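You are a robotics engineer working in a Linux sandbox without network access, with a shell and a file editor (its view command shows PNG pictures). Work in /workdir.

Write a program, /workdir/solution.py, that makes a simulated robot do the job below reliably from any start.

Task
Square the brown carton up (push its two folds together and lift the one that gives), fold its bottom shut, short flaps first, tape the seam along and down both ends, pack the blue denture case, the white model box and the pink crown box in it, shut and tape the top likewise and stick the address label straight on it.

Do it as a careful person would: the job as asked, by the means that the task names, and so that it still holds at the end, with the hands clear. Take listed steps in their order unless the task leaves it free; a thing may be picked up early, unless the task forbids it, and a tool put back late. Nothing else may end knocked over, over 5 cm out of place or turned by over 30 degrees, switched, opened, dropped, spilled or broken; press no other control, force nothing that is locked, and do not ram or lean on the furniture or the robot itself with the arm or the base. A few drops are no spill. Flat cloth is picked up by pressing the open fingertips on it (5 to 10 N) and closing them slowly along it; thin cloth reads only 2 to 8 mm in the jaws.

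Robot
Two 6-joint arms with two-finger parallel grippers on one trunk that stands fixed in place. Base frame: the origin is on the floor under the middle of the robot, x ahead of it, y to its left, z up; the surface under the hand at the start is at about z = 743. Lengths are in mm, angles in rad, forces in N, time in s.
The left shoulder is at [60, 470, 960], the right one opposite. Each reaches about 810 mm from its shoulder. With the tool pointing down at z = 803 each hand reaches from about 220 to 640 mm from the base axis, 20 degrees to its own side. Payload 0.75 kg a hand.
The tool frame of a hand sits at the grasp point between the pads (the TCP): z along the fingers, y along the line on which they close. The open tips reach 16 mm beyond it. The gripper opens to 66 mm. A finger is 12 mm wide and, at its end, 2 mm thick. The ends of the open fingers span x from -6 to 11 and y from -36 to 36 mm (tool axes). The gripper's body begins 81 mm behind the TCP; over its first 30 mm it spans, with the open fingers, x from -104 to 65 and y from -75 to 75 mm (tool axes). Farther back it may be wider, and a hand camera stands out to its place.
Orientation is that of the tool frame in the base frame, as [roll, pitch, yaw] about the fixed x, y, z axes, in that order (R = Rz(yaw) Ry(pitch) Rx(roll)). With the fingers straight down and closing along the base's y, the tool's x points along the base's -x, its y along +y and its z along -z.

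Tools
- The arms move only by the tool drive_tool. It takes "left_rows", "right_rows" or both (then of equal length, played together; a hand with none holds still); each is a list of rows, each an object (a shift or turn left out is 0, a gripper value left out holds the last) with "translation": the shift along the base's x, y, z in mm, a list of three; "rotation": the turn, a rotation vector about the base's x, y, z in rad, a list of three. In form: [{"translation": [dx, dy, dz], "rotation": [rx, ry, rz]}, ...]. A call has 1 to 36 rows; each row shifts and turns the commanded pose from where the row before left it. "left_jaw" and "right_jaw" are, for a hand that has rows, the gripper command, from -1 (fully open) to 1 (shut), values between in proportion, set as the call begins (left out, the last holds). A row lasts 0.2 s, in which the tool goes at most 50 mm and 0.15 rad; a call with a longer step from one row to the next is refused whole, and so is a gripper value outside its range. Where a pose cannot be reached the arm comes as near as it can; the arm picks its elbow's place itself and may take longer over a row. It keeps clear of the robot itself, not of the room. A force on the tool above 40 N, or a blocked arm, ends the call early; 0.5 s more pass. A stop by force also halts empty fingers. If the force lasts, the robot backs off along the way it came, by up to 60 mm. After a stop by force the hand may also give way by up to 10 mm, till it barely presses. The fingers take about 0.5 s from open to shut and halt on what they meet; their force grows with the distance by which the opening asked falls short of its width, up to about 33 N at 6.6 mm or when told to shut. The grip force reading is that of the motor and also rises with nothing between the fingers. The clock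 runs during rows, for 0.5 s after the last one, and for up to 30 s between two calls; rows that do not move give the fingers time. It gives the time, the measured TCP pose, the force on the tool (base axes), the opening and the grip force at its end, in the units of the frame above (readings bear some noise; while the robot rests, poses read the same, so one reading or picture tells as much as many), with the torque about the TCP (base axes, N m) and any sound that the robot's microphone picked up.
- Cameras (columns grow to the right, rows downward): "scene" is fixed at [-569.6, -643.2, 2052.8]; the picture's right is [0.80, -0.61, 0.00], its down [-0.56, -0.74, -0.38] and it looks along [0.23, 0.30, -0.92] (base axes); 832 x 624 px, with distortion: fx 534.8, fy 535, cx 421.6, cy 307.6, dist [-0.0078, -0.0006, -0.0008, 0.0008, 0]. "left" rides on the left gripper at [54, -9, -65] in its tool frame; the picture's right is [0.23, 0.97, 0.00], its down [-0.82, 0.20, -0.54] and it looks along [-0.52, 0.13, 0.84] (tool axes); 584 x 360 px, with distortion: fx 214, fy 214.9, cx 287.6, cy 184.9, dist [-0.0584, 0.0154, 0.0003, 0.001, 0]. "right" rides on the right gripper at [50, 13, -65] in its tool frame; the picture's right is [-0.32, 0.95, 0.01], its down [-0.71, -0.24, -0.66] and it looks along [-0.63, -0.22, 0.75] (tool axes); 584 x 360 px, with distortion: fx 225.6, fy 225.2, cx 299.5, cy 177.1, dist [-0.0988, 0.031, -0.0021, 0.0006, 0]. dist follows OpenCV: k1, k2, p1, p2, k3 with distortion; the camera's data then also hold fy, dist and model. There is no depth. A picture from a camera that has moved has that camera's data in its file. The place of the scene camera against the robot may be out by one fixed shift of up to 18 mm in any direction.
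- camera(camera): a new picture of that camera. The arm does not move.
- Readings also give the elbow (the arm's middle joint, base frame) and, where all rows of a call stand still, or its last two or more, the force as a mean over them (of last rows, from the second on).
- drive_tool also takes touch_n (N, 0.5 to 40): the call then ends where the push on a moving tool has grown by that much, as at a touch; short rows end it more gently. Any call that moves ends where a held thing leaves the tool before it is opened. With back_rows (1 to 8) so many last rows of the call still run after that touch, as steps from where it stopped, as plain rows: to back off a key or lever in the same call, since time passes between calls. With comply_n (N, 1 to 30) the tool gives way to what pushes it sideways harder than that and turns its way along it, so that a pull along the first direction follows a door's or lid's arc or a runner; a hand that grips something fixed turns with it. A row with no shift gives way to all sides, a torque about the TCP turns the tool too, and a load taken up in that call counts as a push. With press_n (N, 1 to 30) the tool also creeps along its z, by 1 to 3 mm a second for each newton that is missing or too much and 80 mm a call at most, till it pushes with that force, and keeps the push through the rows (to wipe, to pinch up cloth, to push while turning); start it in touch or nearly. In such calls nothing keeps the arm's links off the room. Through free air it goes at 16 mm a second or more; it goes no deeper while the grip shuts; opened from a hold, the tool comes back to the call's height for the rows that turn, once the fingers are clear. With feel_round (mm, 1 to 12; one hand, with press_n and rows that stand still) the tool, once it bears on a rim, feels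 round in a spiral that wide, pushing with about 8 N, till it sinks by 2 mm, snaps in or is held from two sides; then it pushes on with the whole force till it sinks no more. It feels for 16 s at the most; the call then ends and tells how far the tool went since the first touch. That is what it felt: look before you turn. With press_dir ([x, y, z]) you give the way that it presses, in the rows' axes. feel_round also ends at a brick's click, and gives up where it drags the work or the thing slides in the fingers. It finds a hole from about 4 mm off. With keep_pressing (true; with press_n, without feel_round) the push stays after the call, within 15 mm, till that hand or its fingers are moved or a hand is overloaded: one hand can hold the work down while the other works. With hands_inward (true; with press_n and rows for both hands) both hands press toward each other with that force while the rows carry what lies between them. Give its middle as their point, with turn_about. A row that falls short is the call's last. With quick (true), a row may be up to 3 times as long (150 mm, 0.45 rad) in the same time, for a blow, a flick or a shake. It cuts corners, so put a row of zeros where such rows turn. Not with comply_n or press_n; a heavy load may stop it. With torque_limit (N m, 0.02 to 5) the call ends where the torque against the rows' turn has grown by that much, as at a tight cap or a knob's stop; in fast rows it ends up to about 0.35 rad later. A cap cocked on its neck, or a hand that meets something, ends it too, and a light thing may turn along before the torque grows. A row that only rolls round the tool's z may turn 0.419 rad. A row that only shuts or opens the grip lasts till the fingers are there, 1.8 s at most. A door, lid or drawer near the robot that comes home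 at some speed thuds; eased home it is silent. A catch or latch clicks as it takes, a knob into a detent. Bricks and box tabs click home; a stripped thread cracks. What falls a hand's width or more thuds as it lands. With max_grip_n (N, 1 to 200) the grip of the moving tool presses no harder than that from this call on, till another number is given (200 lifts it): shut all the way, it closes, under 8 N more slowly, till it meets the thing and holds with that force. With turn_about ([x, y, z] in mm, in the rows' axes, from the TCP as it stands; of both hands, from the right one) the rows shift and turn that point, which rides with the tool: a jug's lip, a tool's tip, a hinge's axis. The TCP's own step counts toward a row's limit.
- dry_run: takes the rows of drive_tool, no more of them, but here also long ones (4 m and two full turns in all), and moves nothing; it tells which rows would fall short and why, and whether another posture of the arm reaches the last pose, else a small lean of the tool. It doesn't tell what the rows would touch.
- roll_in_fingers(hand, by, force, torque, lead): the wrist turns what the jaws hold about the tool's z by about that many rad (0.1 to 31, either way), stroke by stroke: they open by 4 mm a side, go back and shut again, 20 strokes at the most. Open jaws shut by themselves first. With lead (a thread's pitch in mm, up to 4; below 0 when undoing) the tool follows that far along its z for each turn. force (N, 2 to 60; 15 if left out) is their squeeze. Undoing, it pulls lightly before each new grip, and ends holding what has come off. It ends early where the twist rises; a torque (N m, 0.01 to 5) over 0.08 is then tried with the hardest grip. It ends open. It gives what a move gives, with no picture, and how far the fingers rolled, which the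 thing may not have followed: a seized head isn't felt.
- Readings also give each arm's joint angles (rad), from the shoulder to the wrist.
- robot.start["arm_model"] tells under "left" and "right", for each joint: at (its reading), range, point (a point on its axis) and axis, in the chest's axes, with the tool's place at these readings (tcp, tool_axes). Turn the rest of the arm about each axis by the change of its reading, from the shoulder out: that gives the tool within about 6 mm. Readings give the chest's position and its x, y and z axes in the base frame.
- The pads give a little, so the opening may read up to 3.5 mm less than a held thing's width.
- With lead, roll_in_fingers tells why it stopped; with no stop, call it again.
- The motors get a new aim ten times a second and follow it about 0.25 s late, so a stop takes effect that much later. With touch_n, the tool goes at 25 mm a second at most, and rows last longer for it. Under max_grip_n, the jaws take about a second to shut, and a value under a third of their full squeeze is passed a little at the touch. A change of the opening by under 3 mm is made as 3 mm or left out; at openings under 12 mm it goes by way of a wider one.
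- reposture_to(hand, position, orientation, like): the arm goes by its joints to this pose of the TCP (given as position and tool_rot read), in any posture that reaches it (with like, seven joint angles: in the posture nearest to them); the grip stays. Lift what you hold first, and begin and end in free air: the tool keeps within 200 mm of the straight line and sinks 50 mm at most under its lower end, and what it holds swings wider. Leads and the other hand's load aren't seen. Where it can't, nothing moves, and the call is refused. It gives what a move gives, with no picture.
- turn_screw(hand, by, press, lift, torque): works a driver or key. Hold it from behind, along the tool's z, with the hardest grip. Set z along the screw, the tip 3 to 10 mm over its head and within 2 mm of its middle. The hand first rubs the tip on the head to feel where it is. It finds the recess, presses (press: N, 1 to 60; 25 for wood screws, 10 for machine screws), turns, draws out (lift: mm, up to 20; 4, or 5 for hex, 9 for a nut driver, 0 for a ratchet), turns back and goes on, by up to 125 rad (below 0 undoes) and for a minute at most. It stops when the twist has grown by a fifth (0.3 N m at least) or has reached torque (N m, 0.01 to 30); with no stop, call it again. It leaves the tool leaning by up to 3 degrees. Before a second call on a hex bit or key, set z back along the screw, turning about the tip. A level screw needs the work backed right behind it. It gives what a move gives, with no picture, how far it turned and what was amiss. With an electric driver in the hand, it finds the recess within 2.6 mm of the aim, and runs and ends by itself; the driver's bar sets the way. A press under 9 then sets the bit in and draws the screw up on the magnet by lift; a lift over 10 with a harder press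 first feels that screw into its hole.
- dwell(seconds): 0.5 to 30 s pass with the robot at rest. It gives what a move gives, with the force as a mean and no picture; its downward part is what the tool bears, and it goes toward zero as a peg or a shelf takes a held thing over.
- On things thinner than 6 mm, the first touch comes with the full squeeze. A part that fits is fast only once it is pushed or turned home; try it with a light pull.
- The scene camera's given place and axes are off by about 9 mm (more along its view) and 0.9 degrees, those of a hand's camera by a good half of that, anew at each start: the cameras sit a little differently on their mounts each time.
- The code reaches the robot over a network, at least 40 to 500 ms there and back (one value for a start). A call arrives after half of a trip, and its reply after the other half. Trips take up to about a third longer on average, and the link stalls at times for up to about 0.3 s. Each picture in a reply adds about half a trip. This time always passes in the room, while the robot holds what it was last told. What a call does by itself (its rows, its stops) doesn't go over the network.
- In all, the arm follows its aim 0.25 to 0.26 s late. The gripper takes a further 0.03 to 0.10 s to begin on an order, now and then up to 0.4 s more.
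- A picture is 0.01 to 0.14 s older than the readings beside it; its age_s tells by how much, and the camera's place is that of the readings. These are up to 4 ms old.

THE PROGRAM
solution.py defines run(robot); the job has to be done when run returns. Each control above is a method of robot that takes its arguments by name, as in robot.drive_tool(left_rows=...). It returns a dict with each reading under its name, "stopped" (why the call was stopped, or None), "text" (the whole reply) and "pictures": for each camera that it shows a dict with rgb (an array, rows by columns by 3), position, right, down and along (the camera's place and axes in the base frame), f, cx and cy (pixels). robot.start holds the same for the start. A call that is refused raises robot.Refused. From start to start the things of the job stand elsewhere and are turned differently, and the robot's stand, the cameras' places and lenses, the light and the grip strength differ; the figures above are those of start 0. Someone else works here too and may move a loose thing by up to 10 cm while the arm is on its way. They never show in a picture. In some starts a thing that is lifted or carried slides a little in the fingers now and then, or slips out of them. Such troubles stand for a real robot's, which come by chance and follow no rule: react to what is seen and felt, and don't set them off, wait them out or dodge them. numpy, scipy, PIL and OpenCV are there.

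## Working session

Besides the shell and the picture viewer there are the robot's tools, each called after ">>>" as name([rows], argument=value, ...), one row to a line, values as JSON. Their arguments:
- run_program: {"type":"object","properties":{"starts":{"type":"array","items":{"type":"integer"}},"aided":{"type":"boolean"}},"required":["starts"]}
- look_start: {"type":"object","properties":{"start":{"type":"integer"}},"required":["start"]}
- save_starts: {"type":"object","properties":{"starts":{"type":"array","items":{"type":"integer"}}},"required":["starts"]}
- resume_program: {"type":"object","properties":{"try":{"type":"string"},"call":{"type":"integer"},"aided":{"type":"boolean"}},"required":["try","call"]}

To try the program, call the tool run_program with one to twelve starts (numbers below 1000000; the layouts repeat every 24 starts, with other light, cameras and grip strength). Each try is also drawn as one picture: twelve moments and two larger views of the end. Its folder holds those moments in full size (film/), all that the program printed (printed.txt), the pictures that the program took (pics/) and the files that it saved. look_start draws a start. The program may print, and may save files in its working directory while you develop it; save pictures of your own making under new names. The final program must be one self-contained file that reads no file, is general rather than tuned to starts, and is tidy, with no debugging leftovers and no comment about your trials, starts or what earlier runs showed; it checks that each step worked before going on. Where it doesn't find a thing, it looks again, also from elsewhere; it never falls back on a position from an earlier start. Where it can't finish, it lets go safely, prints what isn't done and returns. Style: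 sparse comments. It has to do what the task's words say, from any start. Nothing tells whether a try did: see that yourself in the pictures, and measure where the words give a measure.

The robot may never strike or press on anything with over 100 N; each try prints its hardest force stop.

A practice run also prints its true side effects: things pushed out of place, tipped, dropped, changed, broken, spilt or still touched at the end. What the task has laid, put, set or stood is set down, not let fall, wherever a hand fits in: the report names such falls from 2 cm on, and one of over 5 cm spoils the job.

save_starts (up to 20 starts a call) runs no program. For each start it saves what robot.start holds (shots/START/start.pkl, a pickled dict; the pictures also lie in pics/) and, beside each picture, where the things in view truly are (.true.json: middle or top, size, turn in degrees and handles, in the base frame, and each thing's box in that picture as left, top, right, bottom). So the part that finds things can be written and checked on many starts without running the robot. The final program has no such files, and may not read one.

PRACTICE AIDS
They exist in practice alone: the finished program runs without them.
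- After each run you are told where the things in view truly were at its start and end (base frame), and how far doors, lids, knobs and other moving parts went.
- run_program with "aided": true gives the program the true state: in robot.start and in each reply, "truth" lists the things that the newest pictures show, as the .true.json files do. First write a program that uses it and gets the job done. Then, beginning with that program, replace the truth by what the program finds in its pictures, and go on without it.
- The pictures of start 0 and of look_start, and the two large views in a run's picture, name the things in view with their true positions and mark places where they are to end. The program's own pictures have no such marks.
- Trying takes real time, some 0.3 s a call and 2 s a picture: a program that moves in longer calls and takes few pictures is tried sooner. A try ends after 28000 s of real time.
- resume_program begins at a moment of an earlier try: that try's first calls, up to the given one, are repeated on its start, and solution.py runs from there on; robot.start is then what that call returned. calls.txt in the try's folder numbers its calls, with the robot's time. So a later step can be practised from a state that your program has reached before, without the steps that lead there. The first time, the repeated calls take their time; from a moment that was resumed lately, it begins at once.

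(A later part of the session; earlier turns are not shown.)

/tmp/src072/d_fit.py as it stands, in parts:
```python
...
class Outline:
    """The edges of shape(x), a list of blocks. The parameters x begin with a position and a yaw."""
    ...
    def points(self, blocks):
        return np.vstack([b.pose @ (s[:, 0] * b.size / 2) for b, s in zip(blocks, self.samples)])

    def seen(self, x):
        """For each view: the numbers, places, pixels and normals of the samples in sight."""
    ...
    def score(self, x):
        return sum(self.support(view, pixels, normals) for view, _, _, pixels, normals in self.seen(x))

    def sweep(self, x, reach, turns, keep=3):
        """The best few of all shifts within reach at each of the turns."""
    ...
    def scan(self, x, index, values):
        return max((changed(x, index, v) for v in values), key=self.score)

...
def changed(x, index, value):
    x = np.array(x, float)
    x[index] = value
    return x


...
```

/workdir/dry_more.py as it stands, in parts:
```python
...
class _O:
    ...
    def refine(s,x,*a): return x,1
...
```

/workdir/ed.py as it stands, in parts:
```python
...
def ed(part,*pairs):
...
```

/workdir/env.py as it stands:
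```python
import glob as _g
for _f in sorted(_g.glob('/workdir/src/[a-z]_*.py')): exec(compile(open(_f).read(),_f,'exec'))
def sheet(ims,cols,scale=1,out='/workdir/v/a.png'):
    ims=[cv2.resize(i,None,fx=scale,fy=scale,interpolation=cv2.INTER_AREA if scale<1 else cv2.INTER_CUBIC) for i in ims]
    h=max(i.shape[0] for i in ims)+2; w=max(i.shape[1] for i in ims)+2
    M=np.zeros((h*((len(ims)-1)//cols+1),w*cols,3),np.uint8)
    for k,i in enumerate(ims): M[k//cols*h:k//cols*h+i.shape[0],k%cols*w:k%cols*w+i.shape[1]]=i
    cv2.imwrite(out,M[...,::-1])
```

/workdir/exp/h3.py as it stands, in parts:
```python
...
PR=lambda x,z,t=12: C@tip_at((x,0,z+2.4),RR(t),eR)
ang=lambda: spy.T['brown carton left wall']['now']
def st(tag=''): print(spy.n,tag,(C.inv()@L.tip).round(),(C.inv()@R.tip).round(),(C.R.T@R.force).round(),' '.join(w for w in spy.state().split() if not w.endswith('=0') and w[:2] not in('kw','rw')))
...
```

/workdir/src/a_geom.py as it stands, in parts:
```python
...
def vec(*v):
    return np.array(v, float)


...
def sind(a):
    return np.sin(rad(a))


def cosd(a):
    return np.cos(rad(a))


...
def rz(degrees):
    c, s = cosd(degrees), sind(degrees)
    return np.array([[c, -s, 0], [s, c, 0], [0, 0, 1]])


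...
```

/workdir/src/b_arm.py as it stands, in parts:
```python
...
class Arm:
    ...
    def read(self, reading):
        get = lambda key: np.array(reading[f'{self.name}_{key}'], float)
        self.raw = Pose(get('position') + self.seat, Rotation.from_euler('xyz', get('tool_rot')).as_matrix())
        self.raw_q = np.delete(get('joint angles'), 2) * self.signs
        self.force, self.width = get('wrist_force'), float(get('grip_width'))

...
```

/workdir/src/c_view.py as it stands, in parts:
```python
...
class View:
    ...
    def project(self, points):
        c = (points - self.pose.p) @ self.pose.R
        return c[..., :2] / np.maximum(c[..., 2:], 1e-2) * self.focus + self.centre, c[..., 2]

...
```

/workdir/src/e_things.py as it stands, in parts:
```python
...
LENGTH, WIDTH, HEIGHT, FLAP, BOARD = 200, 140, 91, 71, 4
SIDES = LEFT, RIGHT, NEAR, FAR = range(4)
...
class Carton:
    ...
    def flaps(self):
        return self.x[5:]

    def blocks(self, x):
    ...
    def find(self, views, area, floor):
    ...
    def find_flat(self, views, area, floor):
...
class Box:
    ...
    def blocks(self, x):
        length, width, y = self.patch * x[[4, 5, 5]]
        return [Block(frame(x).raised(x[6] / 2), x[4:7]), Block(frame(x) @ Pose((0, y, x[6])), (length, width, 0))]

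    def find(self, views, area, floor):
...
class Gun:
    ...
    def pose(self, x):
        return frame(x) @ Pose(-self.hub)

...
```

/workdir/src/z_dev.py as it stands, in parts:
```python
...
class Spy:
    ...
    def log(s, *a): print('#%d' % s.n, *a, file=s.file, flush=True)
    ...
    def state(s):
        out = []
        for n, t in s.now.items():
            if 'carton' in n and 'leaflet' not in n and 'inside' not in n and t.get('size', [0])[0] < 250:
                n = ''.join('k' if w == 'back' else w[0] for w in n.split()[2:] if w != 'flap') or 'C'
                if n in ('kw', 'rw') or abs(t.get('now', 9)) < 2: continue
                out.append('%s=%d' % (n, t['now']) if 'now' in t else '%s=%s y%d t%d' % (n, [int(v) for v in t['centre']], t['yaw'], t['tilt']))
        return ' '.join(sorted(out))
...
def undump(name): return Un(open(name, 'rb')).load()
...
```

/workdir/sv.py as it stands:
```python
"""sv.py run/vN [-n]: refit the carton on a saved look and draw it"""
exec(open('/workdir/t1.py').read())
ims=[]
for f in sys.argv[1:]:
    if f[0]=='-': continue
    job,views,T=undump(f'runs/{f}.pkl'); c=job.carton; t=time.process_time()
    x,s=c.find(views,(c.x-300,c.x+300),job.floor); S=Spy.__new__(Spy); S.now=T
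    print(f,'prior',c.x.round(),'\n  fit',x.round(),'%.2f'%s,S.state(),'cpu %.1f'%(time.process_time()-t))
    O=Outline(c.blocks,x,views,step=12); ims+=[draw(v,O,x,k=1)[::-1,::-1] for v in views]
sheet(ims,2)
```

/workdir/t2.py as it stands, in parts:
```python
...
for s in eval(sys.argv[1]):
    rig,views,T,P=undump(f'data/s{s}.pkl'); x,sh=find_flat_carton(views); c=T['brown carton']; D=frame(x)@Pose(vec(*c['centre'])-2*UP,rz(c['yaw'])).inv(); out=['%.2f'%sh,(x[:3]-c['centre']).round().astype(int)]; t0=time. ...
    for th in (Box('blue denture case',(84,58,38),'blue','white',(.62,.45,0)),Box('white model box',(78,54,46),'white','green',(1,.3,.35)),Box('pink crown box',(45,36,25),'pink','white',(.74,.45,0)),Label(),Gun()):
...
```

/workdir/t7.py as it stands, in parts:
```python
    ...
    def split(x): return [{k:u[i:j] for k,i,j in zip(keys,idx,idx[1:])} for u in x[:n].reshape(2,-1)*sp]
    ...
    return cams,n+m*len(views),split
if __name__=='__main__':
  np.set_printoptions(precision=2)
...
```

```bash
cd /workdir && export OMP_NUM_THREADS=1; cat src/d_fit.py | sed -n 1,85p; python3 sv.py 074_start12/v214 074_start13/v168; for s in 16 19 21 22 23; do grep -A2 'stick (22' runs/074_start$s/log.txt | cut -c1-120 | tail -2; done
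```

```text
# ---------------------------------------------------------------- fitting blocks to pictures

class Outline:
    """The edges of shape(x), a list of blocks. The parameters x begin with a position and a yaw."""

    def __init__(self, shape, x, views, screens=(), step=8):
        self.shape, self.views, self.screens = shape, views, list(screens)
        self.samples = [block.edges(step) for block in shape(x)]

    def points(self, blocks):
        return np.vstack([b.pose @ (s[:, 0] * b.size / 2) for b, s in zip(blocks, self.samples)])

    def seen(self, x):
        """For each view: the numbers, places, pixels and normals of the samples in sight."""
        blocks = self.shape(x)
        points = self.points(blocks)
        along, facing = np.vstack([s[:, 1:] @ b.pose.R.T for b, s in zip(blocks, self.samples)]).transpose(1, 0, 2)
        for view in self.views:
            rays = unit(points - view.pose.p)
            own = np.flatnonzero(view.pick(view.clear, points)[1] & (abs((rays * facing).sum(1)) < 0.13)
                                 & (abs((rays * along).sum(1)) < 0.96))
            for block in blocks + self.screens:
                own = own[~block.hides(view.pose.p, points[own])]
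            if len(own) > 5:
                pixels = view.project(points[own])[0]
                yield view, own, points[own], pixels, unit(view.project(points[own] + along[own])[0] - pixels)[:, ::-1] * (1, -1)

    @staticmethod
    def support(view, pixels, normals):
        column, row = np.moveaxis(np.clip(pixels / 2 + 0.5, 0, np.array(view.lines.shape[:0:-1]) - 1).astype(int), -1, 0)
        return view.lines[np.rint(heading(normals.T) / 15).astype(int) % 12, row, column].sum(-1, dtype=float) - 0.06 * len(normals)

    def score(self, x):
        return sum(self.support(view, pixels, normals) for view, _, _, pixels, normals in self.seen(x))

    def sweep(self, x, reach, turns, keep=3):
        """The best few of all shifts within reach at each of the turns."""
        shifts = grid((-reach, -reach), (reach + 1, reach + 1), 4, 0)
        scores = np.zeros((len(turns),) + shifts.shape[:2])
        for score, yaw in zip(scores, turns):
            for view, _, points, _, normals in self.seen(changed(x, 3, x[3] + yaw)):
                score += self.support(view, view.project(points[::2] + shifts[:, :, None])[0], normals[::2])
        peaks = sorted(np.argwhere(scores == ndimage.maximum_filter(scores, 5)), key=lambda p: -scores[tuple(p)])
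        return [np.concatenate([x[:3] + shifts[i, j], [x[3] + turns[k]], x[4:]]) for k, i, j in peaks[:keep]]

    def best(self, x, options):
        """The best of many options that are seen much like x."""
        points = np.array([self.points(self.shape(option)) for option in options])
        return options[np.argmax(sum(self.support(view, view.project(points[:, own])[0], normals)
                                     for view, own, _, _, normals in self.seen(x)))]

    def scan(self, x, index, values):
        return max((changed(x, index, v) for v in values), key=self.score)

    def refine(self, x, spread, widths=(3, 2, 1.5, 1, 1, 0.8)):
        """Draws the edges to those in the pictures. Returns x and the share of the samples that lie on one."""
        start, spread, share = x, np.array(spread, float), 0
        free = np.flatnonzero(spread)
        offsets = np.arange(-7, 7.1, 0.5)
        for width in widths:
            nearby = np.array([self.points(self.shape(changed(x, i, x[i] + 0.1))) for i in free])
            H, g, hits = np.diag(spread[free] ** -2.0), (start - x)[free] / spread[free] ** 2, [[False]]
            for view, own, _, pixels, normals in self.seen(x):
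                across = pixels[:, None] + offsets[:, None] * normals[:, None]
                profile = sum(cv2.remap(view.tone, (across + t * normals[:, None, ::-1] * (1, -1)).astype(np.float32),
                                        None, cv2.INTER_LINEAR) for t in (-1.5, 0, 1.5)) / 3
                slope = norm(profile[:, 2:] - profile[:, :-2], axis=-1)
                before, here, after = slope[:, :-2], slope[:, 1:-1], slope[:, 2:]
                place = offsets[2:-2] + 0.25 * (after - before) / np.maximum(2 * here - before - after, 1e-6)
                clearness = (here >= np.maximum(before, after)) * here ** 2 / (here ** 2 + 0.03 ** 2)
                weight = clearness * np.exp(-0.5 * (place / width) ** 2)
                weight /= weight.sum(1, keepdims=True) + 0.3
                J = ((view.project(nearby[:, own])[0] - pixels) * normals).sum(-1) * 10
                H += J * weight.sum(1) @ J.T / width ** 2
                g += J @ (weight * place).sum(1) / width ** 2
                hits.append(((clearness > 0.4) & (abs(place) < 1)).any(1))
            x, share = changed(x, free, x[free] + np.linalg.solve(H, g)), np.concatenate(hits).mean()
        return x, share


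def changed(x, index, value):
    x = np.array(x, float)
    x[index] = value
    return x

074_start12/v214 prior [ 353. -295.  744.  -75.    8.    0.    0.    0.    0.] 
  fit [ 354. -302.  745.  -75.  -11.    0.    0.    0.    0.] 0.51 C=[342, -267, 743] y-74 t0 lw=80 cpu 0.5
074_start13/v168 prior [ 394. -217.  742.  -88.    8.    0.    0.    0.    0.] 
  fit [ 392. -213.  742.  -87.   -2.    0.    0.    0.    0.] 0.52 C=[395, -182, 744] y-86 t0 lw=80 cpu 0.5
#310    heard: rip, rip
#310 guide:1596 R tip 183,-2,239 lag -1,1,2 push 1,0,-7 F -3,3,3 w22
#346    heard: rip, rip
#346 guide:1596 R tip 183,2,236 lag -0,0,2 push 1,0,-7 F -2,4,2 w22
#316    heard: rip, rip
#316 guide:1596 R tip 183,-1,236 lag -1,1,3 push 1,0,-7 F -2,4,3 w22
#330    heard: rip, rip, rip
#330 guide:1596 R tip 183,-2,235 lag -2,1,1 push 1,-0,-7 F -2,4,3 w22
#332    heard: rip, rip, rip
#332 guide:1596 R tip 181,1,236 lag -2,1,2 push 1,0,-7 F -4,5,0 w22
```

View /workdir/v/a.png

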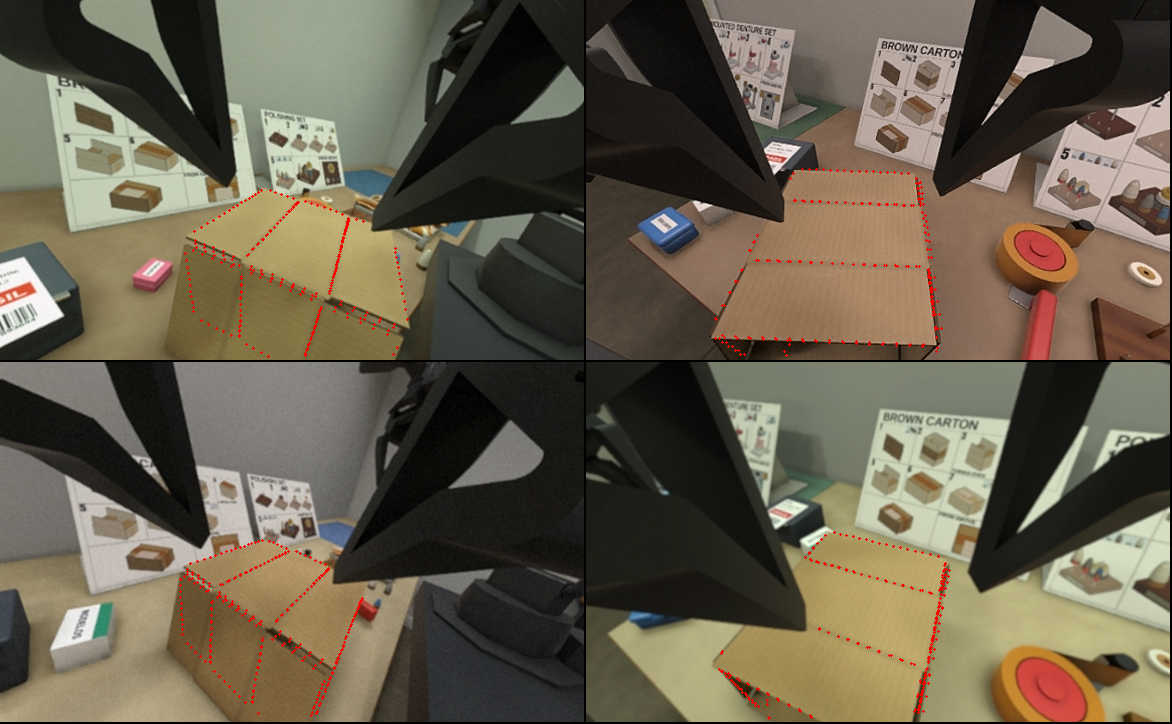

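```bash
cd /workdir && grep -E '^#(13[6-9]|14[0-9]|15[0-8]) ' runs/074_start4/log.txt | cut -c1-170; echo; grep -E '^#(14[1-9]|15[0-3]|19[0-7]) ' runs/074_start12/log.txt | cut -c1-170; sed -n '/^class View/,/^def tie_points/p;/^def looking/,$p' src/c_view.py
```

```text
#136 unfold:1269 L tip -181,-0,72 lag -0,0,-1 push 0,0,0 F 3,1,3 w30
#137 unfold:1269 R tip 181,0,75 lag 1,-0,1 push 0,0,0 F 0,-4,2 w30
#138 unfold:1270 L tip -181,0,18 lag 0,-0,-1 push 0,0,0 F 2,1,2 w30 R tip 181,-1,20 lag 0,1,2 push 0,0,0 F -1,1,2 w30
#139 unfold:1271 R tip 181,-2,20 lag 0,2,2 push 0,0,0 F -1,3,-4 w30
#140 unfold:1271 R tip 182,2,23 lag -1,-2,-1 push 0,0,0 F 1,0,-4 w30
#141 unfold:1271 R tip 180,-0,21 lag 1,1,1 push 0,0,0 F -0,5,-4 w30
#142 unfold:1272 L tip -184,-2,4 lag 2,2,-2 push 0,0,-4 F -10,-7,16 w29 R tip 181,-4,3 lag -0,4,-3 push 0,0,-4 F 2,-8,16 w29
#143 unfold:1276 L tip -181,1,6 lag -1,-1,-3 push 0,0,0 F -2,-2,-3 w30 R tip 181,-1,8 lag 0,1,-0 push 0,0,0 F -1,-0,-4 w30
#144 unfold:1277 R tip 183,2,8 lag -1,-2,-1 push 0,0,0 F 1,3,-4 w30
#145 unfold:1277 R tip 181,0,9 lag -0,-0,-1 push 0,0,0 F 1,-4,3 w30
#146 unfold:1277 R tip 180,-3,7 lag 1,2,1 push 0,0,0 F 1,-5,1 w30
#147 unfold:1278 L tip -175,2,4 lag 2,-2,-0 push 0,0,0 F -8,-4,2 w30 R tip 175,-0,6 lag -2,0,1 push 0,0,0 F 2,-4,3 w30
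#148 unfold:1279 L tip -175,0,3 lag 1,-0,0 push 17,-0,-2 F -22,1,-2 w30 R tip 175,0,6 lag -1,-0,2 push -15,-0,0 F 21,-2,0 w30
#149 unfold:1284 R tip 173,-1,27 lag 1,1,1 push -15,-0,0 F 19,-1,-2 w30
#150 unfold:1285 L tip -175,-0,3 lag 1,0,0 push 13,-0,0 F -12,4,-1 w30 R tip 162,-1,61 lag 0,1,-1 push -13,0,-2 F 17,-1,0 w30
#151 unfold:1285 L tip -163,3,3 lag 3,-2,0 push 9,-0,0 F -20,-4,3 w30 R tip 160,0,87 lag 2,0,-2 push -9,0,-2 F 10,0,1 w30
#152 unfold:1285 L tip -138,3,4 lag 3,-3,0 push 7,-0,0 F -16,-5,3 w30 R tip 159,-2,113 lag 4,2,-2 push -7,0,-2 F 7,-1,2 w30
#153 unfold:1285 L tip -101,2,5 lag 1,-2,-0 push 4,0,0 F -13,-4,4 w30 R tip 162,-1,133 lag 6,1,-4 push -4,-0,-2 F 4,-1,1 w30
#154 unfold:1285 L tip -51,-0,7 lag -2,0,-2 push 3,0,0 F -9,-4,4 w30 R tip 162,-2,144 lag 4,2,-2 push -3,-0,-2 F 2,-0,-1 w30
#155 unfold:1294 R tip 155,-2,144 lag 4,2,-1 push -2,-0,-10 F 2,1,15 w30
#156    stopped in row 4 (left hand): the force on the tool passed its limit at 40 N (the readings are from after the stop); the commanded pose is now the measured one
#156 unfold:1297 L tip -56,-0,8 lag -12,0,6 push 0,0,0 F -2,-0,1 w30
#156 > trouble stopped in row 4 (left hand): the force on the tool passed its limit at 40 N (the readings are from after the stop); the commanded pose is now the measured
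#157 attempt:1180 L tip -54,1,11 lag -2,-1,-3 push 0,0,0 F -2,-1,-4 w30 R tip 156,9,160 lag -2,-11,-17 push 0,0,0 F 0,-1,-4 w30
#158 attempt:1180 L tip -48,4,133 lag -8,-4,-15 push 0,0,0 F -1,1,-5 w30 R tip 157,10,269 lag -2,-11,-15 push 0,0,0 F 1,1,-4 w30

#141 unfold:1271 L tip -182,-0,15 lag 0,0,2 push 0,0,0 F 7,4,-2 w30 R tip 181,-0,23 lag 0,0,-1 push 0,0,0 F -1,-2,-4 w30
#142 unfold:1272 L tip -185,-1,4 lag 3,1,-3 push 0,0,-4 F -18,-7,19 w29 R tip 183,-2,1 lag -2,2,0 push 0,0,-4 F 1,-2,11 w29
#143 unfold:1276 L tip -180,2,7 lag -1,-2,-3 push 0,0,0 F -4,-1,-2 w30 R tip 183,0,6 lag -2,-0,-1 push 0,0,0 F 0,2,-6 w30
#144 unfold:1277 R tip 180,-1,5 lag 1,1,0 push 0,0,0 F 1,-6,2 w30
#145 unfold:1277 R tip 180,-1,5 lag 1,0,0 push 0,0,0 F -0,-4,2 w30
#146 unfold:1277 R tip 180,1,6 lag 1,-1,-1 push 0,0,0 F -1,-1,-5 w30
#147 unfold:1278 L tip -174,3,4 lag 1,-3,-0 push 0,0,0 F -11,-5,5 w30 R tip 175,5,6 lag -2,-5,-2 push 0,0,0 F 1,6,-4 w30
#148 unfold:1279 L tip -174,-0,4 lag 1,0,-0 push 17,-0,-2 F -23,1,0 w30 R tip 175,3,6 lag -2,-3,-1 push -15,-0,0 F 21,3,-2 w30
#149 unfold:1284 R tip 145,-8,25 lag 28,7,0 push -15,-0,0 F -0,2,-5 w30
#150 unfold:1285 L tip -154,-26,10 lag -20,26,-6 push 13,0,0 F 11,4,-4 w30 R tip 140,-7,57 lag 22,7,1 push -13,-0,-2 F 1,-1,-5 w30
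#150 > unfold failed 24 -43.2 None
#151 unfold:1289 L tip -171,-2,4 lag -3,2,-0 push 0,0,0 F 1,-1,5 w30 R tip 172,-0,8 lag 3,0,-3 push 0,0,0 F -0,-4,20 w29
#152 unfold:1290 L tip -182,-4,4 lag -4,4,-0 push 0,0,0 F 10,3,-2 w40 R tip 178,1,8 lag 8,-1,-3 push 0,0,0 F -6,-6,14 w40
#153 unfold:1291 L tip -185,-0,90 lag -1,0,4 push 0,0,0 F 1,-0,-4 w40 R tip 186,-0,94 lag 0,0,1 push 0,0,0 F -1,-1,-4 w40
#190 unfold:1277 R tip 183,2,7 lag -2,-2,-2 push 0,0,0 F -1,-3,-4 w30
#191 unfold:1277 R tip 181,0,3 lag -0,-0,1 push 0,0,0 F 2,2,2 w30
#192 unfold:1277 R tip 180,-1,4 lag 1,1,1 push 0,0,0 F 2,6,-4 w30
#193 unfold:1278 L tip -175,2,4 lag 2,-2,-0 push 0,0,0 F -14,-2,3 w30 R tip 174,0,5 lag -1,-0,-0 push 0,0,0 F 4,5,-5 w30
#194 unfold:1279 L tip -175,-0,8 lag 1,0,-4 push 17,0,-2 F -31,-2,1 w30 R tip 174,-0,3 lag -1,0,1 push -15,0,0 F 21,5,0 w30
#195 unfold:1284 R tip 173,-1,24 lag 1,1,0 push -15,0,0 F 19,-1,-3 w30
#196 unfold:1285 L tip -177,-1,4 lag 2,1,-0 push 13,0,0 F -1,1,1 w30 R tip 161,1,57 lag 1,-1,0 push -13,-0,-2 F 17,5,1 w30
#197 unfold:1285 L tip -168,0,4 lag 3,-0,-0 push 9,-0,0 F -26,-3,3 w30 R tip 155,1,83 lag 2,-0,-1 push -9,0,-2 F 10,-2,0 w30
class View:
    """An undistorted picture from a hand's camera, with the parts that the robot covers masked."""

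    def __init__(self, rig, arm, picture):
        self.arm, self.q = arm, arm.raw_q
        R = Rotation.from_matrix(np.column_stack([picture[k] for k in ('right', 'down', 'along')])).as_matrix()
        self.mount = arm.fk(self.q).inv() @ Pose(picture['position'] + arm.seat, R)
        self.focus, self.centre = vec(picture['f'], picture.get('fy', picture['f'])), vec(picture['cx'], picture['cy'])
        K = np.vstack([np.column_stack([np.diag(self.focus), self.centre]), UP])
        rgb = np.asarray(picture['rgb'], np.uint8)
        self.size = rgb.shape[1::-1]
        grid = cv2.initUndistortRectifyMap(K, vec(*picture.get('dist', np.zeros(5))), None, K, self.size, cv2.CV_32FC2)[0]
        self.rgb = cv2.remap(rgb, grid, None, cv2.INTER_CUBIC, borderMode=cv2.BORDER_REPLICATE)
        self.place()
        self.clear = np.zeros(rgb.shape[:2], np.uint8)
        self.clear[3:-3, 3:-3] = 1
        tip, root = (vec(*itertools.product(*ranges)) for ranges in (((-8, 13), (-2, 5), (18,)), ((-38, 25), (-2, 27), (-50,))))
        for side in (-1, 1):
            finger = (np.linspace(tip, root, 12).reshape(-1, 3) + EY * arm.width / 2) * vec(1, side, 1)
            pixels, depth = self.project(arm.pose @ finger)
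            cv2.fillConvexPoly(self.clear, cv2.convexHull(pixels[depth > 8].astype(np.int32)), 0)
        balls = rig.other(arm).balls(rig.other(arm).q)
        balls = np.delete(balls, np.arange(len(rig.other(arm).load)) + 2 * len(FINGER) + len(PALM), 0)
        for pixel, depth, radius in zip(*self.project(balls[:, :3]), balls[:, 3]):
            if depth > radius + 20:
                cv2.circle(self.clear, tuple(map(int, pixel)), int(1.25 * radius * self.focus[0] / depth), 0, -1)

    def place(self):
        self.pose = self.arm.fk(self.q + self.arm.offset) @ self.mount @ self.arm.eye

    def project(self, points):
        c = (points - self.pose.p) @ self.pose.R
        return c[..., :2] / np.maximum(c[..., 2:], 1e-2) * self.focus + self.centre, c[..., 2]

    def pick(self, image, points):
        """The image's values at the points, and which of them are in sight."""
        pixels = self.project(points)[0].astype(np.float32)
        shape, pixels = pixels.shape[:-1], pixels.reshape(len(pixels), -1, 2)
        return (cv2.remap(image, pixels, None, cv2.INTER_LINEAR).reshape(shape + image.shape[2:]),
                cv2.remap(self.clear, pixels, None, cv2.INTER_NEAREST).reshape(shape) > 0)

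    @cached_property
    def tone(self):
        """Brightness and two colour differences, all logarithmic."""
        r, g, b = cv2.split(np.log(cv2.GaussianBlur(self.rgb.astype(np.float32), None, 0.6) + 12))
        return np.dstack([(r + g + b) / 3, 2 * (r - g), 1.5 * (g - b)])

    def mask(self, colour):
        hue, saturation, value = cv2.split(cv2.cvtColor((self.rgb / self.arm.white).astype(np.float32), cv2.COLOR_RGB2HSV))
        if colour == 'white':
            return (saturation < np.where(hue > 150, 0.2, 0.12)) & (value > 0.6)
        middle, spread, least = HUES[colour]
        return (abs(wrap(hue - middle, 360)) < spread) & (saturation > least) & (value > 0.25)

    @cached_property
    def features(self):
        sift = cv2.SIFT_create(900, contrastThreshold=0.012, enable_precise_upscale=True)
        keys, marks = sift.detectAndCompute(cv2.cvtColor(self.rgb, cv2.COLOR_RGB2GRAY), cv2.erode(self.clear, np.ones((9, 9))))
        marks = np.zeros((0, 128)) if marks is None else np.sqrt(marks / marks.sum(1, keepdims=True))
        return (np.reshape([k.pt for k in keys], (-1, 2)) - self.centre) / self.focus, marks

    @cached_property
    def lines(self):
        """For twelve directions, at half size: how much an edge across that direction stands out nearby."""
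        slope = slopes(cv2.GaussianBlur(self.tone, None, 0.8))
        floor = 2 * np.median(np.sqrt(slope[0] + slope[2]))
        maps = [cv2.dilate(ridges(slope, 15 * k, floor) * self.clear, np.ones((3, 3))) for k in range(12)]
        maps = np.array([cv2.pyrDown(m) for m in maps])
        return (maps - maps.mean(0)).astype(np.float16)


def slopes(image):
    u, v = np.gradient(image, axis=(1, 0))
    return (u * u).sum(-1), (u * v).sum(-1), (v * v).sum(-1)


def ridges(slope, angle, floor):
    c, s = float(cosd(angle)), float(sind(angle))
    across = c * c * slope[0] + 2 * c * s * slope[1] + s * s * slope[2]
    ridge = np.maximum(np.sqrt(abs(across)) - 1.7 * np.sqrt(abs(slope[0] + slope[2] - across)), 0)
    return ridge / (ridge + floor + 1e-4)


def tie_points(views, gate):
def looking(arm, target, bearing, slope, distance):
    """A tool pose whose camera sees the target past the fingers."""
    R = pointing(90 - slope, bearing)
    return Pose(target - R[:, 2] * distance, R @ ry(-deg(np.arcsin(arm.sight[0])) - 18)) @ Pose(-CAMERA)
```

```bash
cd /workdir && python3 - <<'E'
import re,glob
for f in sorted(glob.glob('runs/07[2-4]*/log.txt')):
    L=[l for l in open(f) if 'unfold:' in l]; out=[]
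    for i,l in enumerate(L):
        if 'R tip' in l and 'push 0,0,-4' in l.split('R tip')[1]: zt=re.findall(r'tip \S+,(-?\d+) ',l)
        if 'push 17' in l:
            zp=re.findall(r'tip \S+,(-?\d+) ',l); lag=re.search(r'lag (-?\d+)',L[i+1]).group(1); lz=re.findall(r'tip (\S+) ',L[i+2])
            out.append('R%s>%s L%s>%s lag%s %s'%(zt[1],zp[1],zt[0],zp[0],lag,lz))
    print(f[5:17],*out,sep=' | ')
E
cat > reg.py <<'E'
"""reg.py [glob]: carton fit on all saved looks against the truth"""
exec(open('/workdir/env.py').read())
import glob,re
from multiprocessing import Pool
def one(a):
    f,=a; job,views,T=undump(f); c=job.carton
    c.taped=getattr(c,'taped',False)
    if c.x[4]>85 or 'brown carton' not in T: return
    t=T['brown carton']; lw=[v['now'] for k,v in T.items() if k.endswith('left wall') and 'now' in v]
    if not lw or (t['tilt']<45)!=c.lying: return
    t0=time.process_time(); x,s=c.find(views,(c.x-300,c.x+300),job.floor)
    front=c.blocks(x)[6].pose.p; e=rz(x[3]).T@(front-t['centre'])
    return '%-20s n%d %s e %5.1f %5.1f yaw %5.1f skew %5.1f s %.2f cpu %.1f'%(f[5:-4],len(views),'lie' if c.lying else 'std',e[0],e[1],x[3]-t['yaw'],x[4]-90+lw[0],s,time.process_time()-t0),max(abs(e[:2]).max()/11,abs(x[3]-t['yaw'])/2,abs(x[4]-90+lw[0])/2.5,0.5/s),c.lying
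if __name__=='__main__':
    fs=[]
    for d in sorted(glob.glob('runs/'+(sys.argv[1] if len(sys.argv)>1 else '074')+'*')):
        fs+=[(f'{d}/v{n}.pkl',) for n in re.findall(r'#(\d+) > see carton',open(d+'/log.txt').read())]
    R=[r for r in Pool(2).map(one,fs) if r]
    for r in R:
        if r[1]>1 or r[2] and '-l' in sys.argv: print(r[0])
    print(len(R),'fits',sum(r[1]>1 for r in R),'off')
E
export OMP_NUM_THREADS=1; python3 reg.py 074 -l
```

```text
072_start11/ | R13>14 L10>33 lag49 ['-157,12,26', '121,4,65'] | R12>13 L22>40 lag47 ['-156,12,39', '122,0,64'] | R14>16 L14>36 lag33 ['-157,3,32', '133,-2,68'] | R14>18 L15>37 lag37 ['-157,7,33', '132,-3,68'] | R13>17 L15>36 lag36 ['-157,7,32', '132,-4,70'] | R17>19 L14>35 lag37 ['-158,2,33', '132,-0,71']
072_start4/l | R2>7 L2>2 lag-0 ['-174,-0,2', '164,-0,59']
072_start6/l
072_start8/l | R4>8 L3>3 lag-1 ['-171,-3,3', '164,-0,61']
073_start6/l
074_start12/ | R1>6 L4>4 lag28 ['-154,-26,10', '140,-7,57'] | R1>7 L4>5 lag33 ['-160,-19,13', '135,-6,56'] | R1>3 L4>8 lag1 ['-177,-1,4', '161,1,57']
074_start13/ | R4>9 L4>4 lag-1 ['-172,-3,4', '164,4,63']
074_start15/ | R2>6 L5>5 lag2 ['-174,-2,5', '162,0,61']
074_start16/ | R3>8 L5>5 lag1 ['-174,-2,5', '162,1,61']
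074_start18/ | R4>8 L4>4 lag-1 ['-174,-5,4', '164,0,62']
074_start19/ | R3>7 L4>5 lag1 ['-175,-2,4', '162,-0,61']
074_start21/ | R2>6 L4>5 lag-1 ['-172,-3,5', '164,1,60']
074_start22/ | R3>7 L5>5 lag1 ['-175,1,5', '161,-1,61']
074_start23/ | R2>5 L3>5 lag-2 ['-172,0,4', '164,0,59']
074_start4/l | R3>6 L4>3 lag1 ['-175,-0,3', '162,-1,61']
074_start12/v214     n2 lie e  50.5   2.3 yaw  -0.7 skew -20.9 s 0.51 cpu 0.5
074_start12/v241     n2 std e -12.7  45.6 yaw -27.8 skew -22.9 s 0.33 cpu 1.6
074_start12/v246     n2 std e -19.5  55.8 yaw -33.7 skew -35.1 s 0.41 cpu 1.7
074_start12/v251     n2 std e -11.1  51.4 yaw -30.3 skew -32.1 s 0.36 cpu 1.5
074_start13/v168     n2 lie e  33.4  -4.8 yaw  -1.1 skew -11.5 s 0.52 cpu 0.5
074_start15/v187     n2 lie e   2.6   1.4 yaw  -0.3 skew  -0.5 s 0.49 cpu 0.5
074_start16/v168     n2 lie e   3.2  -2.3 yaw  -0.1 skew  -1.6 s 0.47 cpu 0.5
074_start16/v195     n2 std e  -0.6  -7.8 yaw   4.0 skew   4.6 s 0.50 cpu 1.5
074_start16/v214     n2 std e -14.0  -3.5 yaw   0.5 skew   6.5 s 0.42 cpu 1.6
074_start18/v156     n2 lie e  -0.7   5.8 yaw   0.8 skew  -0.9 s 0.65 cpu 0.5
074_start19/v180     n2 lie e  -0.5  -3.4 yaw  -0.5 skew  -0.3 s 0.62 cpu 0.5
074_start21/v180     n2 lie e  12.4  -0.5 yaw  -0.5 skew  -5.0 s 0.65 cpu 0.5
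074_start22/v180     n2 lie e  -3.9   0.0 yaw   0.8 skew  -0.5 s 0.70 cpu 0.5
074_start23/v168     n2 lie e  14.7   2.5 yaw   0.7 skew  -6.9 s 0.58 cpu 0.5
64 fits 11 off
```

```bash
cd /workdir && cat ed.py && cp -r src /tmp/src074 && python3 - <<'E'
from ed import ed
ed('d','''    def seen(self, x):
        """For each view: the numbers, places, pixels and normals of the samples in sight."""''','''    def seen(self, x, cell=4):
        """For each view: the numbers, places, pixels and normals of the samples in sight, one to a cell of pixels."""''',
'''                pixels = view.project(points[own])[0]
''','''                own = own[np.unique(view.project(points[own])[0] // cell @ (1, 1e5), return_index=True)[1]]
                pixels = view.project(points[own])[0]
''',
'for view, own, _, pixels, normals in self.seen(x):\n                across','for view, own, _, pixels, normals in self.seen(x, 1):\n                across')
E
export OMP_NUM_THREADS=1; python3 reg.py 074 -l; sed -i 's/def seen(self, x, cell=4)/def seen(self, x, cell=7)/' src/d_fit.py; python3 reg.py 074 -l; python3 sv.py 074_start16/v195 074_start16/v214
```

```text
import glob
def ed(part,*pairs):
    f=glob.glob(f'/workdir/src/{part}_*.py')[0]; s=open(f).read()
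    for a,b in zip(pairs[::2],pairs[1::2]):
        if isinstance(a,tuple):
            assert s.count(a[0])==1,(s.count(a[0]),a[0]); i=s.index(a[0]); j=s.index(a[1],i+1) if a[1] else len(s); s=s[:i]+b+s[j:]
        else:
            assert s.count(a)==1,(s.count(a),a); s=s.replace(a,b)
    open(f,'w').write(s)
074_start12/v214     n2 lie e   1.5   2.4 yaw  -0.6 skew  -0.8 s 0.54 cpu 0.5
074_start12/v241     n2 std e  11.8 -40.9 yaw -25.1 skew -27.4 s 0.31 cpu 1.5
074_start12/v246     n2 std e -19.5  55.8 yaw -33.7 skew -35.3 s 0.40 cpu 1.5
074_start12/v251     n2 std e   8.3 -41.4 yaw -27.9 skew -25.8 s 0.38 cpu 1.4
074_start13/v168     n2 lie e   8.0  -4.5 yaw  -1.2 skew  -0.9 s 0.55 cpu 0.4
074_start15/v187     n2 lie e   2.2   1.4 yaw  -0.4 skew  -0.4 s 0.50 cpu 0.5
074_start16/v168     n2 lie e   3.2  -2.2 yaw  -0.1 skew  -1.6 s 0.51 cpu 0.5
074_start18/v156     n2 lie e  -3.1   5.8 yaw   0.2 skew   0.2 s 0.59 cpu 0.5
074_start18/v184     n2 std e  -0.5  10.7 yaw   2.2 skew   2.2 s 0.70 cpu 1.4
074_start18/v203     n2 std e  -1.0  -0.4 yaw  -3.2 skew  -3.5 s 0.71 cpu 1.4
074_start19/v180     n2 lie e  -0.5  -3.4 yaw  -0.5 skew  -0.3 s 0.65 cpu 0.5
074_start21/v180     n2 lie e   1.5  -0.3 yaw  -0.7 skew  -0.5 s 0.65 cpu 0.5
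074_start22/v180     n2 lie e  -3.9   0.1 yaw   0.8 skew  -0.5 s 0.72 cpu 0.5
074_start23/v168     n2 lie e  -0.4   2.7 yaw   0.5 skew  -0.6 s 0.61 cpu 0.4
64 fits 5 off
074_start12/v214     n2 lie e   0.4   2.3 yaw  -0.7 skew  -0.4 s 0.55 cpu 0.5
074_start12/v241     n2 std e -16.4  50.2 yaw -33.8 skew -35.4 s 0.35 cpu 1.4
074_start12/v246     n2 std e -12.1  61.0 yaw -32.1 skew -38.5 s 0.36 cpu 1.4
074_start12/v251     n2 std e  21.0 -40.1 yaw -25.2 skew -29.5 s 0.37 cpu 1.4
074_start13/v168     n2 lie e   7.1  -4.6 yaw  -1.4 skew  -0.5 s 0.58 cpu 0.5
074_start15/v187     n2 lie e   2.2   1.4 yaw  -0.4 skew  -0.4 s 0.50 cpu 0.5
074_start16/v168     n2 lie e   3.2  -2.2 yaw  -0.1 skew  -1.6 s 0.51 cpu 0.5
074_start16/v214     n2 std e  -3.5  -3.7 yaw   0.7 skew   2.1 s 0.45 cpu 1.5
074_start18/v156     n2 lie e   0.3   5.9 yaw   0.8 skew  -1.3 s 0.66 cpu 0.5
074_start18/v184     n2 std e  -0.4  10.4 yaw   2.0 skew   1.9 s 0.71 cpu 1.6
074_start19/v180     n2 lie e  -0.5  -3.4 yaw  -0.5 skew  -0.3 s 0.65 cpu 0.5
074_start21/v180     n2 lie e   1.5  -0.3 yaw  -0.7 skew  -0.5 s 0.65 cpu 0.5
074_start22/v180     n2 lie e  -3.7   0.0 yaw   0.9 skew  -0.6 s 0.74 cpu 0.5
074_start23/v168     n2 lie e  -0.4   2.7 yaw   0.5 skew  -0.6 s 0.61 cpu 0.5
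64 fits 5 off
074_start16/v195 prior [ 380. -180.  745.  -84.    7.    0.    0.    0.    0.] 
  fit [ 385. -180.  746.  -82.    3.    0.    1.    1.    2.] 0.60 C=[312, -187, 864] y-83 t90 lw=89 cpu 1.4
074_start16/v214 prior [ 376. -181.  746.  -79.    5.   48.   48.    9.   -5.] 
  fit [ 378. -183.  746.  -82.    0.   61.   57.   -1.   -3.] 0.45 C=[311, -195, 864] y-83 t90 lb=59 lw=91 rb=57 cpu 1.4
```

View /workdir/v/a.png

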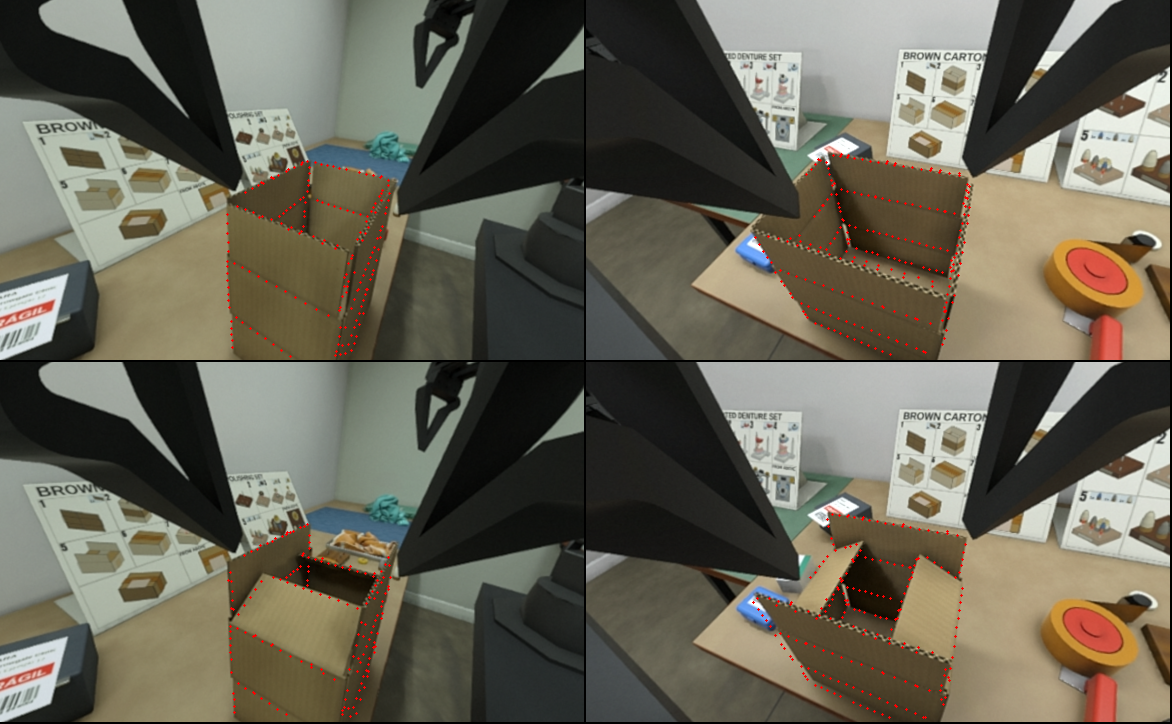

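```bash
cd /workdir
python3 - <<'E'
from ed import ed
ed('a','import contextlib\n','import contextlib\nimport copy\n')
ed('d','cell=7','cell=6','''(reach + 1, reach + 1), 4, 0)''','''(reach + 1, reach + 1), max(4, reach / 22), 0)''')
ed('e',('''    def find(self, views, area, floor):
        if self.x is None or''','    def find_flat'),'''    def turned(self, spot):
        """The carton after a quarter turn away from the robot."""
        other = copy.copy(self)
        other.lying, other.lower, other.taped = not self.lying, self.lower if self.lying else 90, False
        other.x = vec(*spot.p, spot.yaw, 2, 0, 0, 0, 0)
        return other

    def find(self, views, area, floor):
        if self.x is None:
            return self.find_flat(views, area, floor)
        outline = Outline(self.blocks, self.x, views, step=12)
        found = (self.find_flat(views, area, floor) if self.x[4] > 85
                 else self.fit(outline, outline.sweep(self.x, 44, range(-15, 16, 3))))
        if found[1] > 0.48:
            return found
        guesses = [x for skew in ((0,) if self.lower or self.taped else range(0, 81 if self.lying else 41, 10))
                   for x in outline.sweep(changed(self.x, 4, skew), 140, range(-48, 49, 6))]
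        return max(found, self.fit(outline, sorted(guesses, key=outline.score)[-5:]), key=lambda f: f[1])

    def fit(self, outline, guesses, again=True):
        fixed, found = self.lying or self.taped, []
        for x in guesses:
            lean = vec(*rz(x[3])[:, 0] * -self.lying * WIDTH / 2 * sind(1) * cosd(x[4]), 0, 1, 0, 0, 0, 0)
            x = max((x + k * lean for k in range(-12, 13, 2) if not (k and (self.lower or self.taped))), key=outline.score)
            for side in () if fixed else SIDES:
                angles = [a for a in range(-12, 91, 3) if side >= NEAR or abs(a - self.flaps[side]) < 36]
                x = outline.scan(x, 5 + side, angles)
            found.append(outline.refine(x, (8, 8, 0.3, 4, 4) + (0 if fixed else 6,) * 4))
        rating = lambda f: outline.score(f[0]) * f[1]
        best = max(found, key=rating)
        if again and best[1] < 0.75:
            return max(best, self.fit(outline, [changed(best[0], [3, 4], best[0][3:5] + d) for d in (-3, 3)], False), key=rating)
        return best

''',
'''        return Outline(self.blocks, x, views, step=16).refine(x, (9, 9, 9 if self.x is None else 0.3, 3))''',
'''        x, share = Outline(self.blocks, x, views, step=16).refine(x, (9, 9, 9 if self.x is None else 0.3, 3))
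        return x, 1.25 * share''')
E
export OMP_NUM_THREADS=1; python3 reg.py 074;  python3 - <<'E'
exec(open('env.py').read())
for f in ('074_start4/v163','074_start4/v168'):
    job,views,T=undump(f'runs/{f}.pkl'); c=job.carton; t=time.process_time(); S=Spy.__new__(Spy); S.now=T
    x,s=c.find(views,(c.x-300,c.x+300),job.floor); print(f,x,s,c.blocks(x)[6].pose.p,S.state(),time.process_time()-t)
job,views,T=undump('runs/074_start13/v195.pkl'); c0=undump('runs/074_start13/168.pkl')[0].carton; S.now=T
for c in (job.carton,c0):
    t=time.process_time(); x,s=c.find(views,(c.x-300,c.x+300),job.floor); print(x,s,c.blocks(x)[6].pose.p,S.state(),time.process_time()-t)
E
```

```text
64 fits 0 off
074_start4/v163 [ 416.6 -226.8  742.3  -85.2   43.3    0.     0.     0.     0. ] 0.43956043956043955 [ 412.6 -178.9  744.3] C=[414, -181, 743] y-83 t0 lw=45 4.365728447
074_start4/v168 [ 420.9 -229.3  742.4  -83.2   44.3    0.     0.     0.     0. ] 0.5761421319796954 [ 415.1 -180.7  744.4] C=[414, -181, 743] y-83 t0 lw=45 5.099521515999999
[397.2 -99.5 741.7 -66.2  -1.7  37.3   9.7  88.   25.2] 0.234006734006734 [ 332.2 -130.5  858.2] C=[358, -73, 744] y-63 t0 lw=72 7.051786691
[364.4 -99.  741.8 -63.7  17.1   0.    0.    0.    0. ] 0.6121883656509696 [355.3 -80.5 743.8] C=[358, -73, 744] y-63 t0 lw=72 3.6473220769999983
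```

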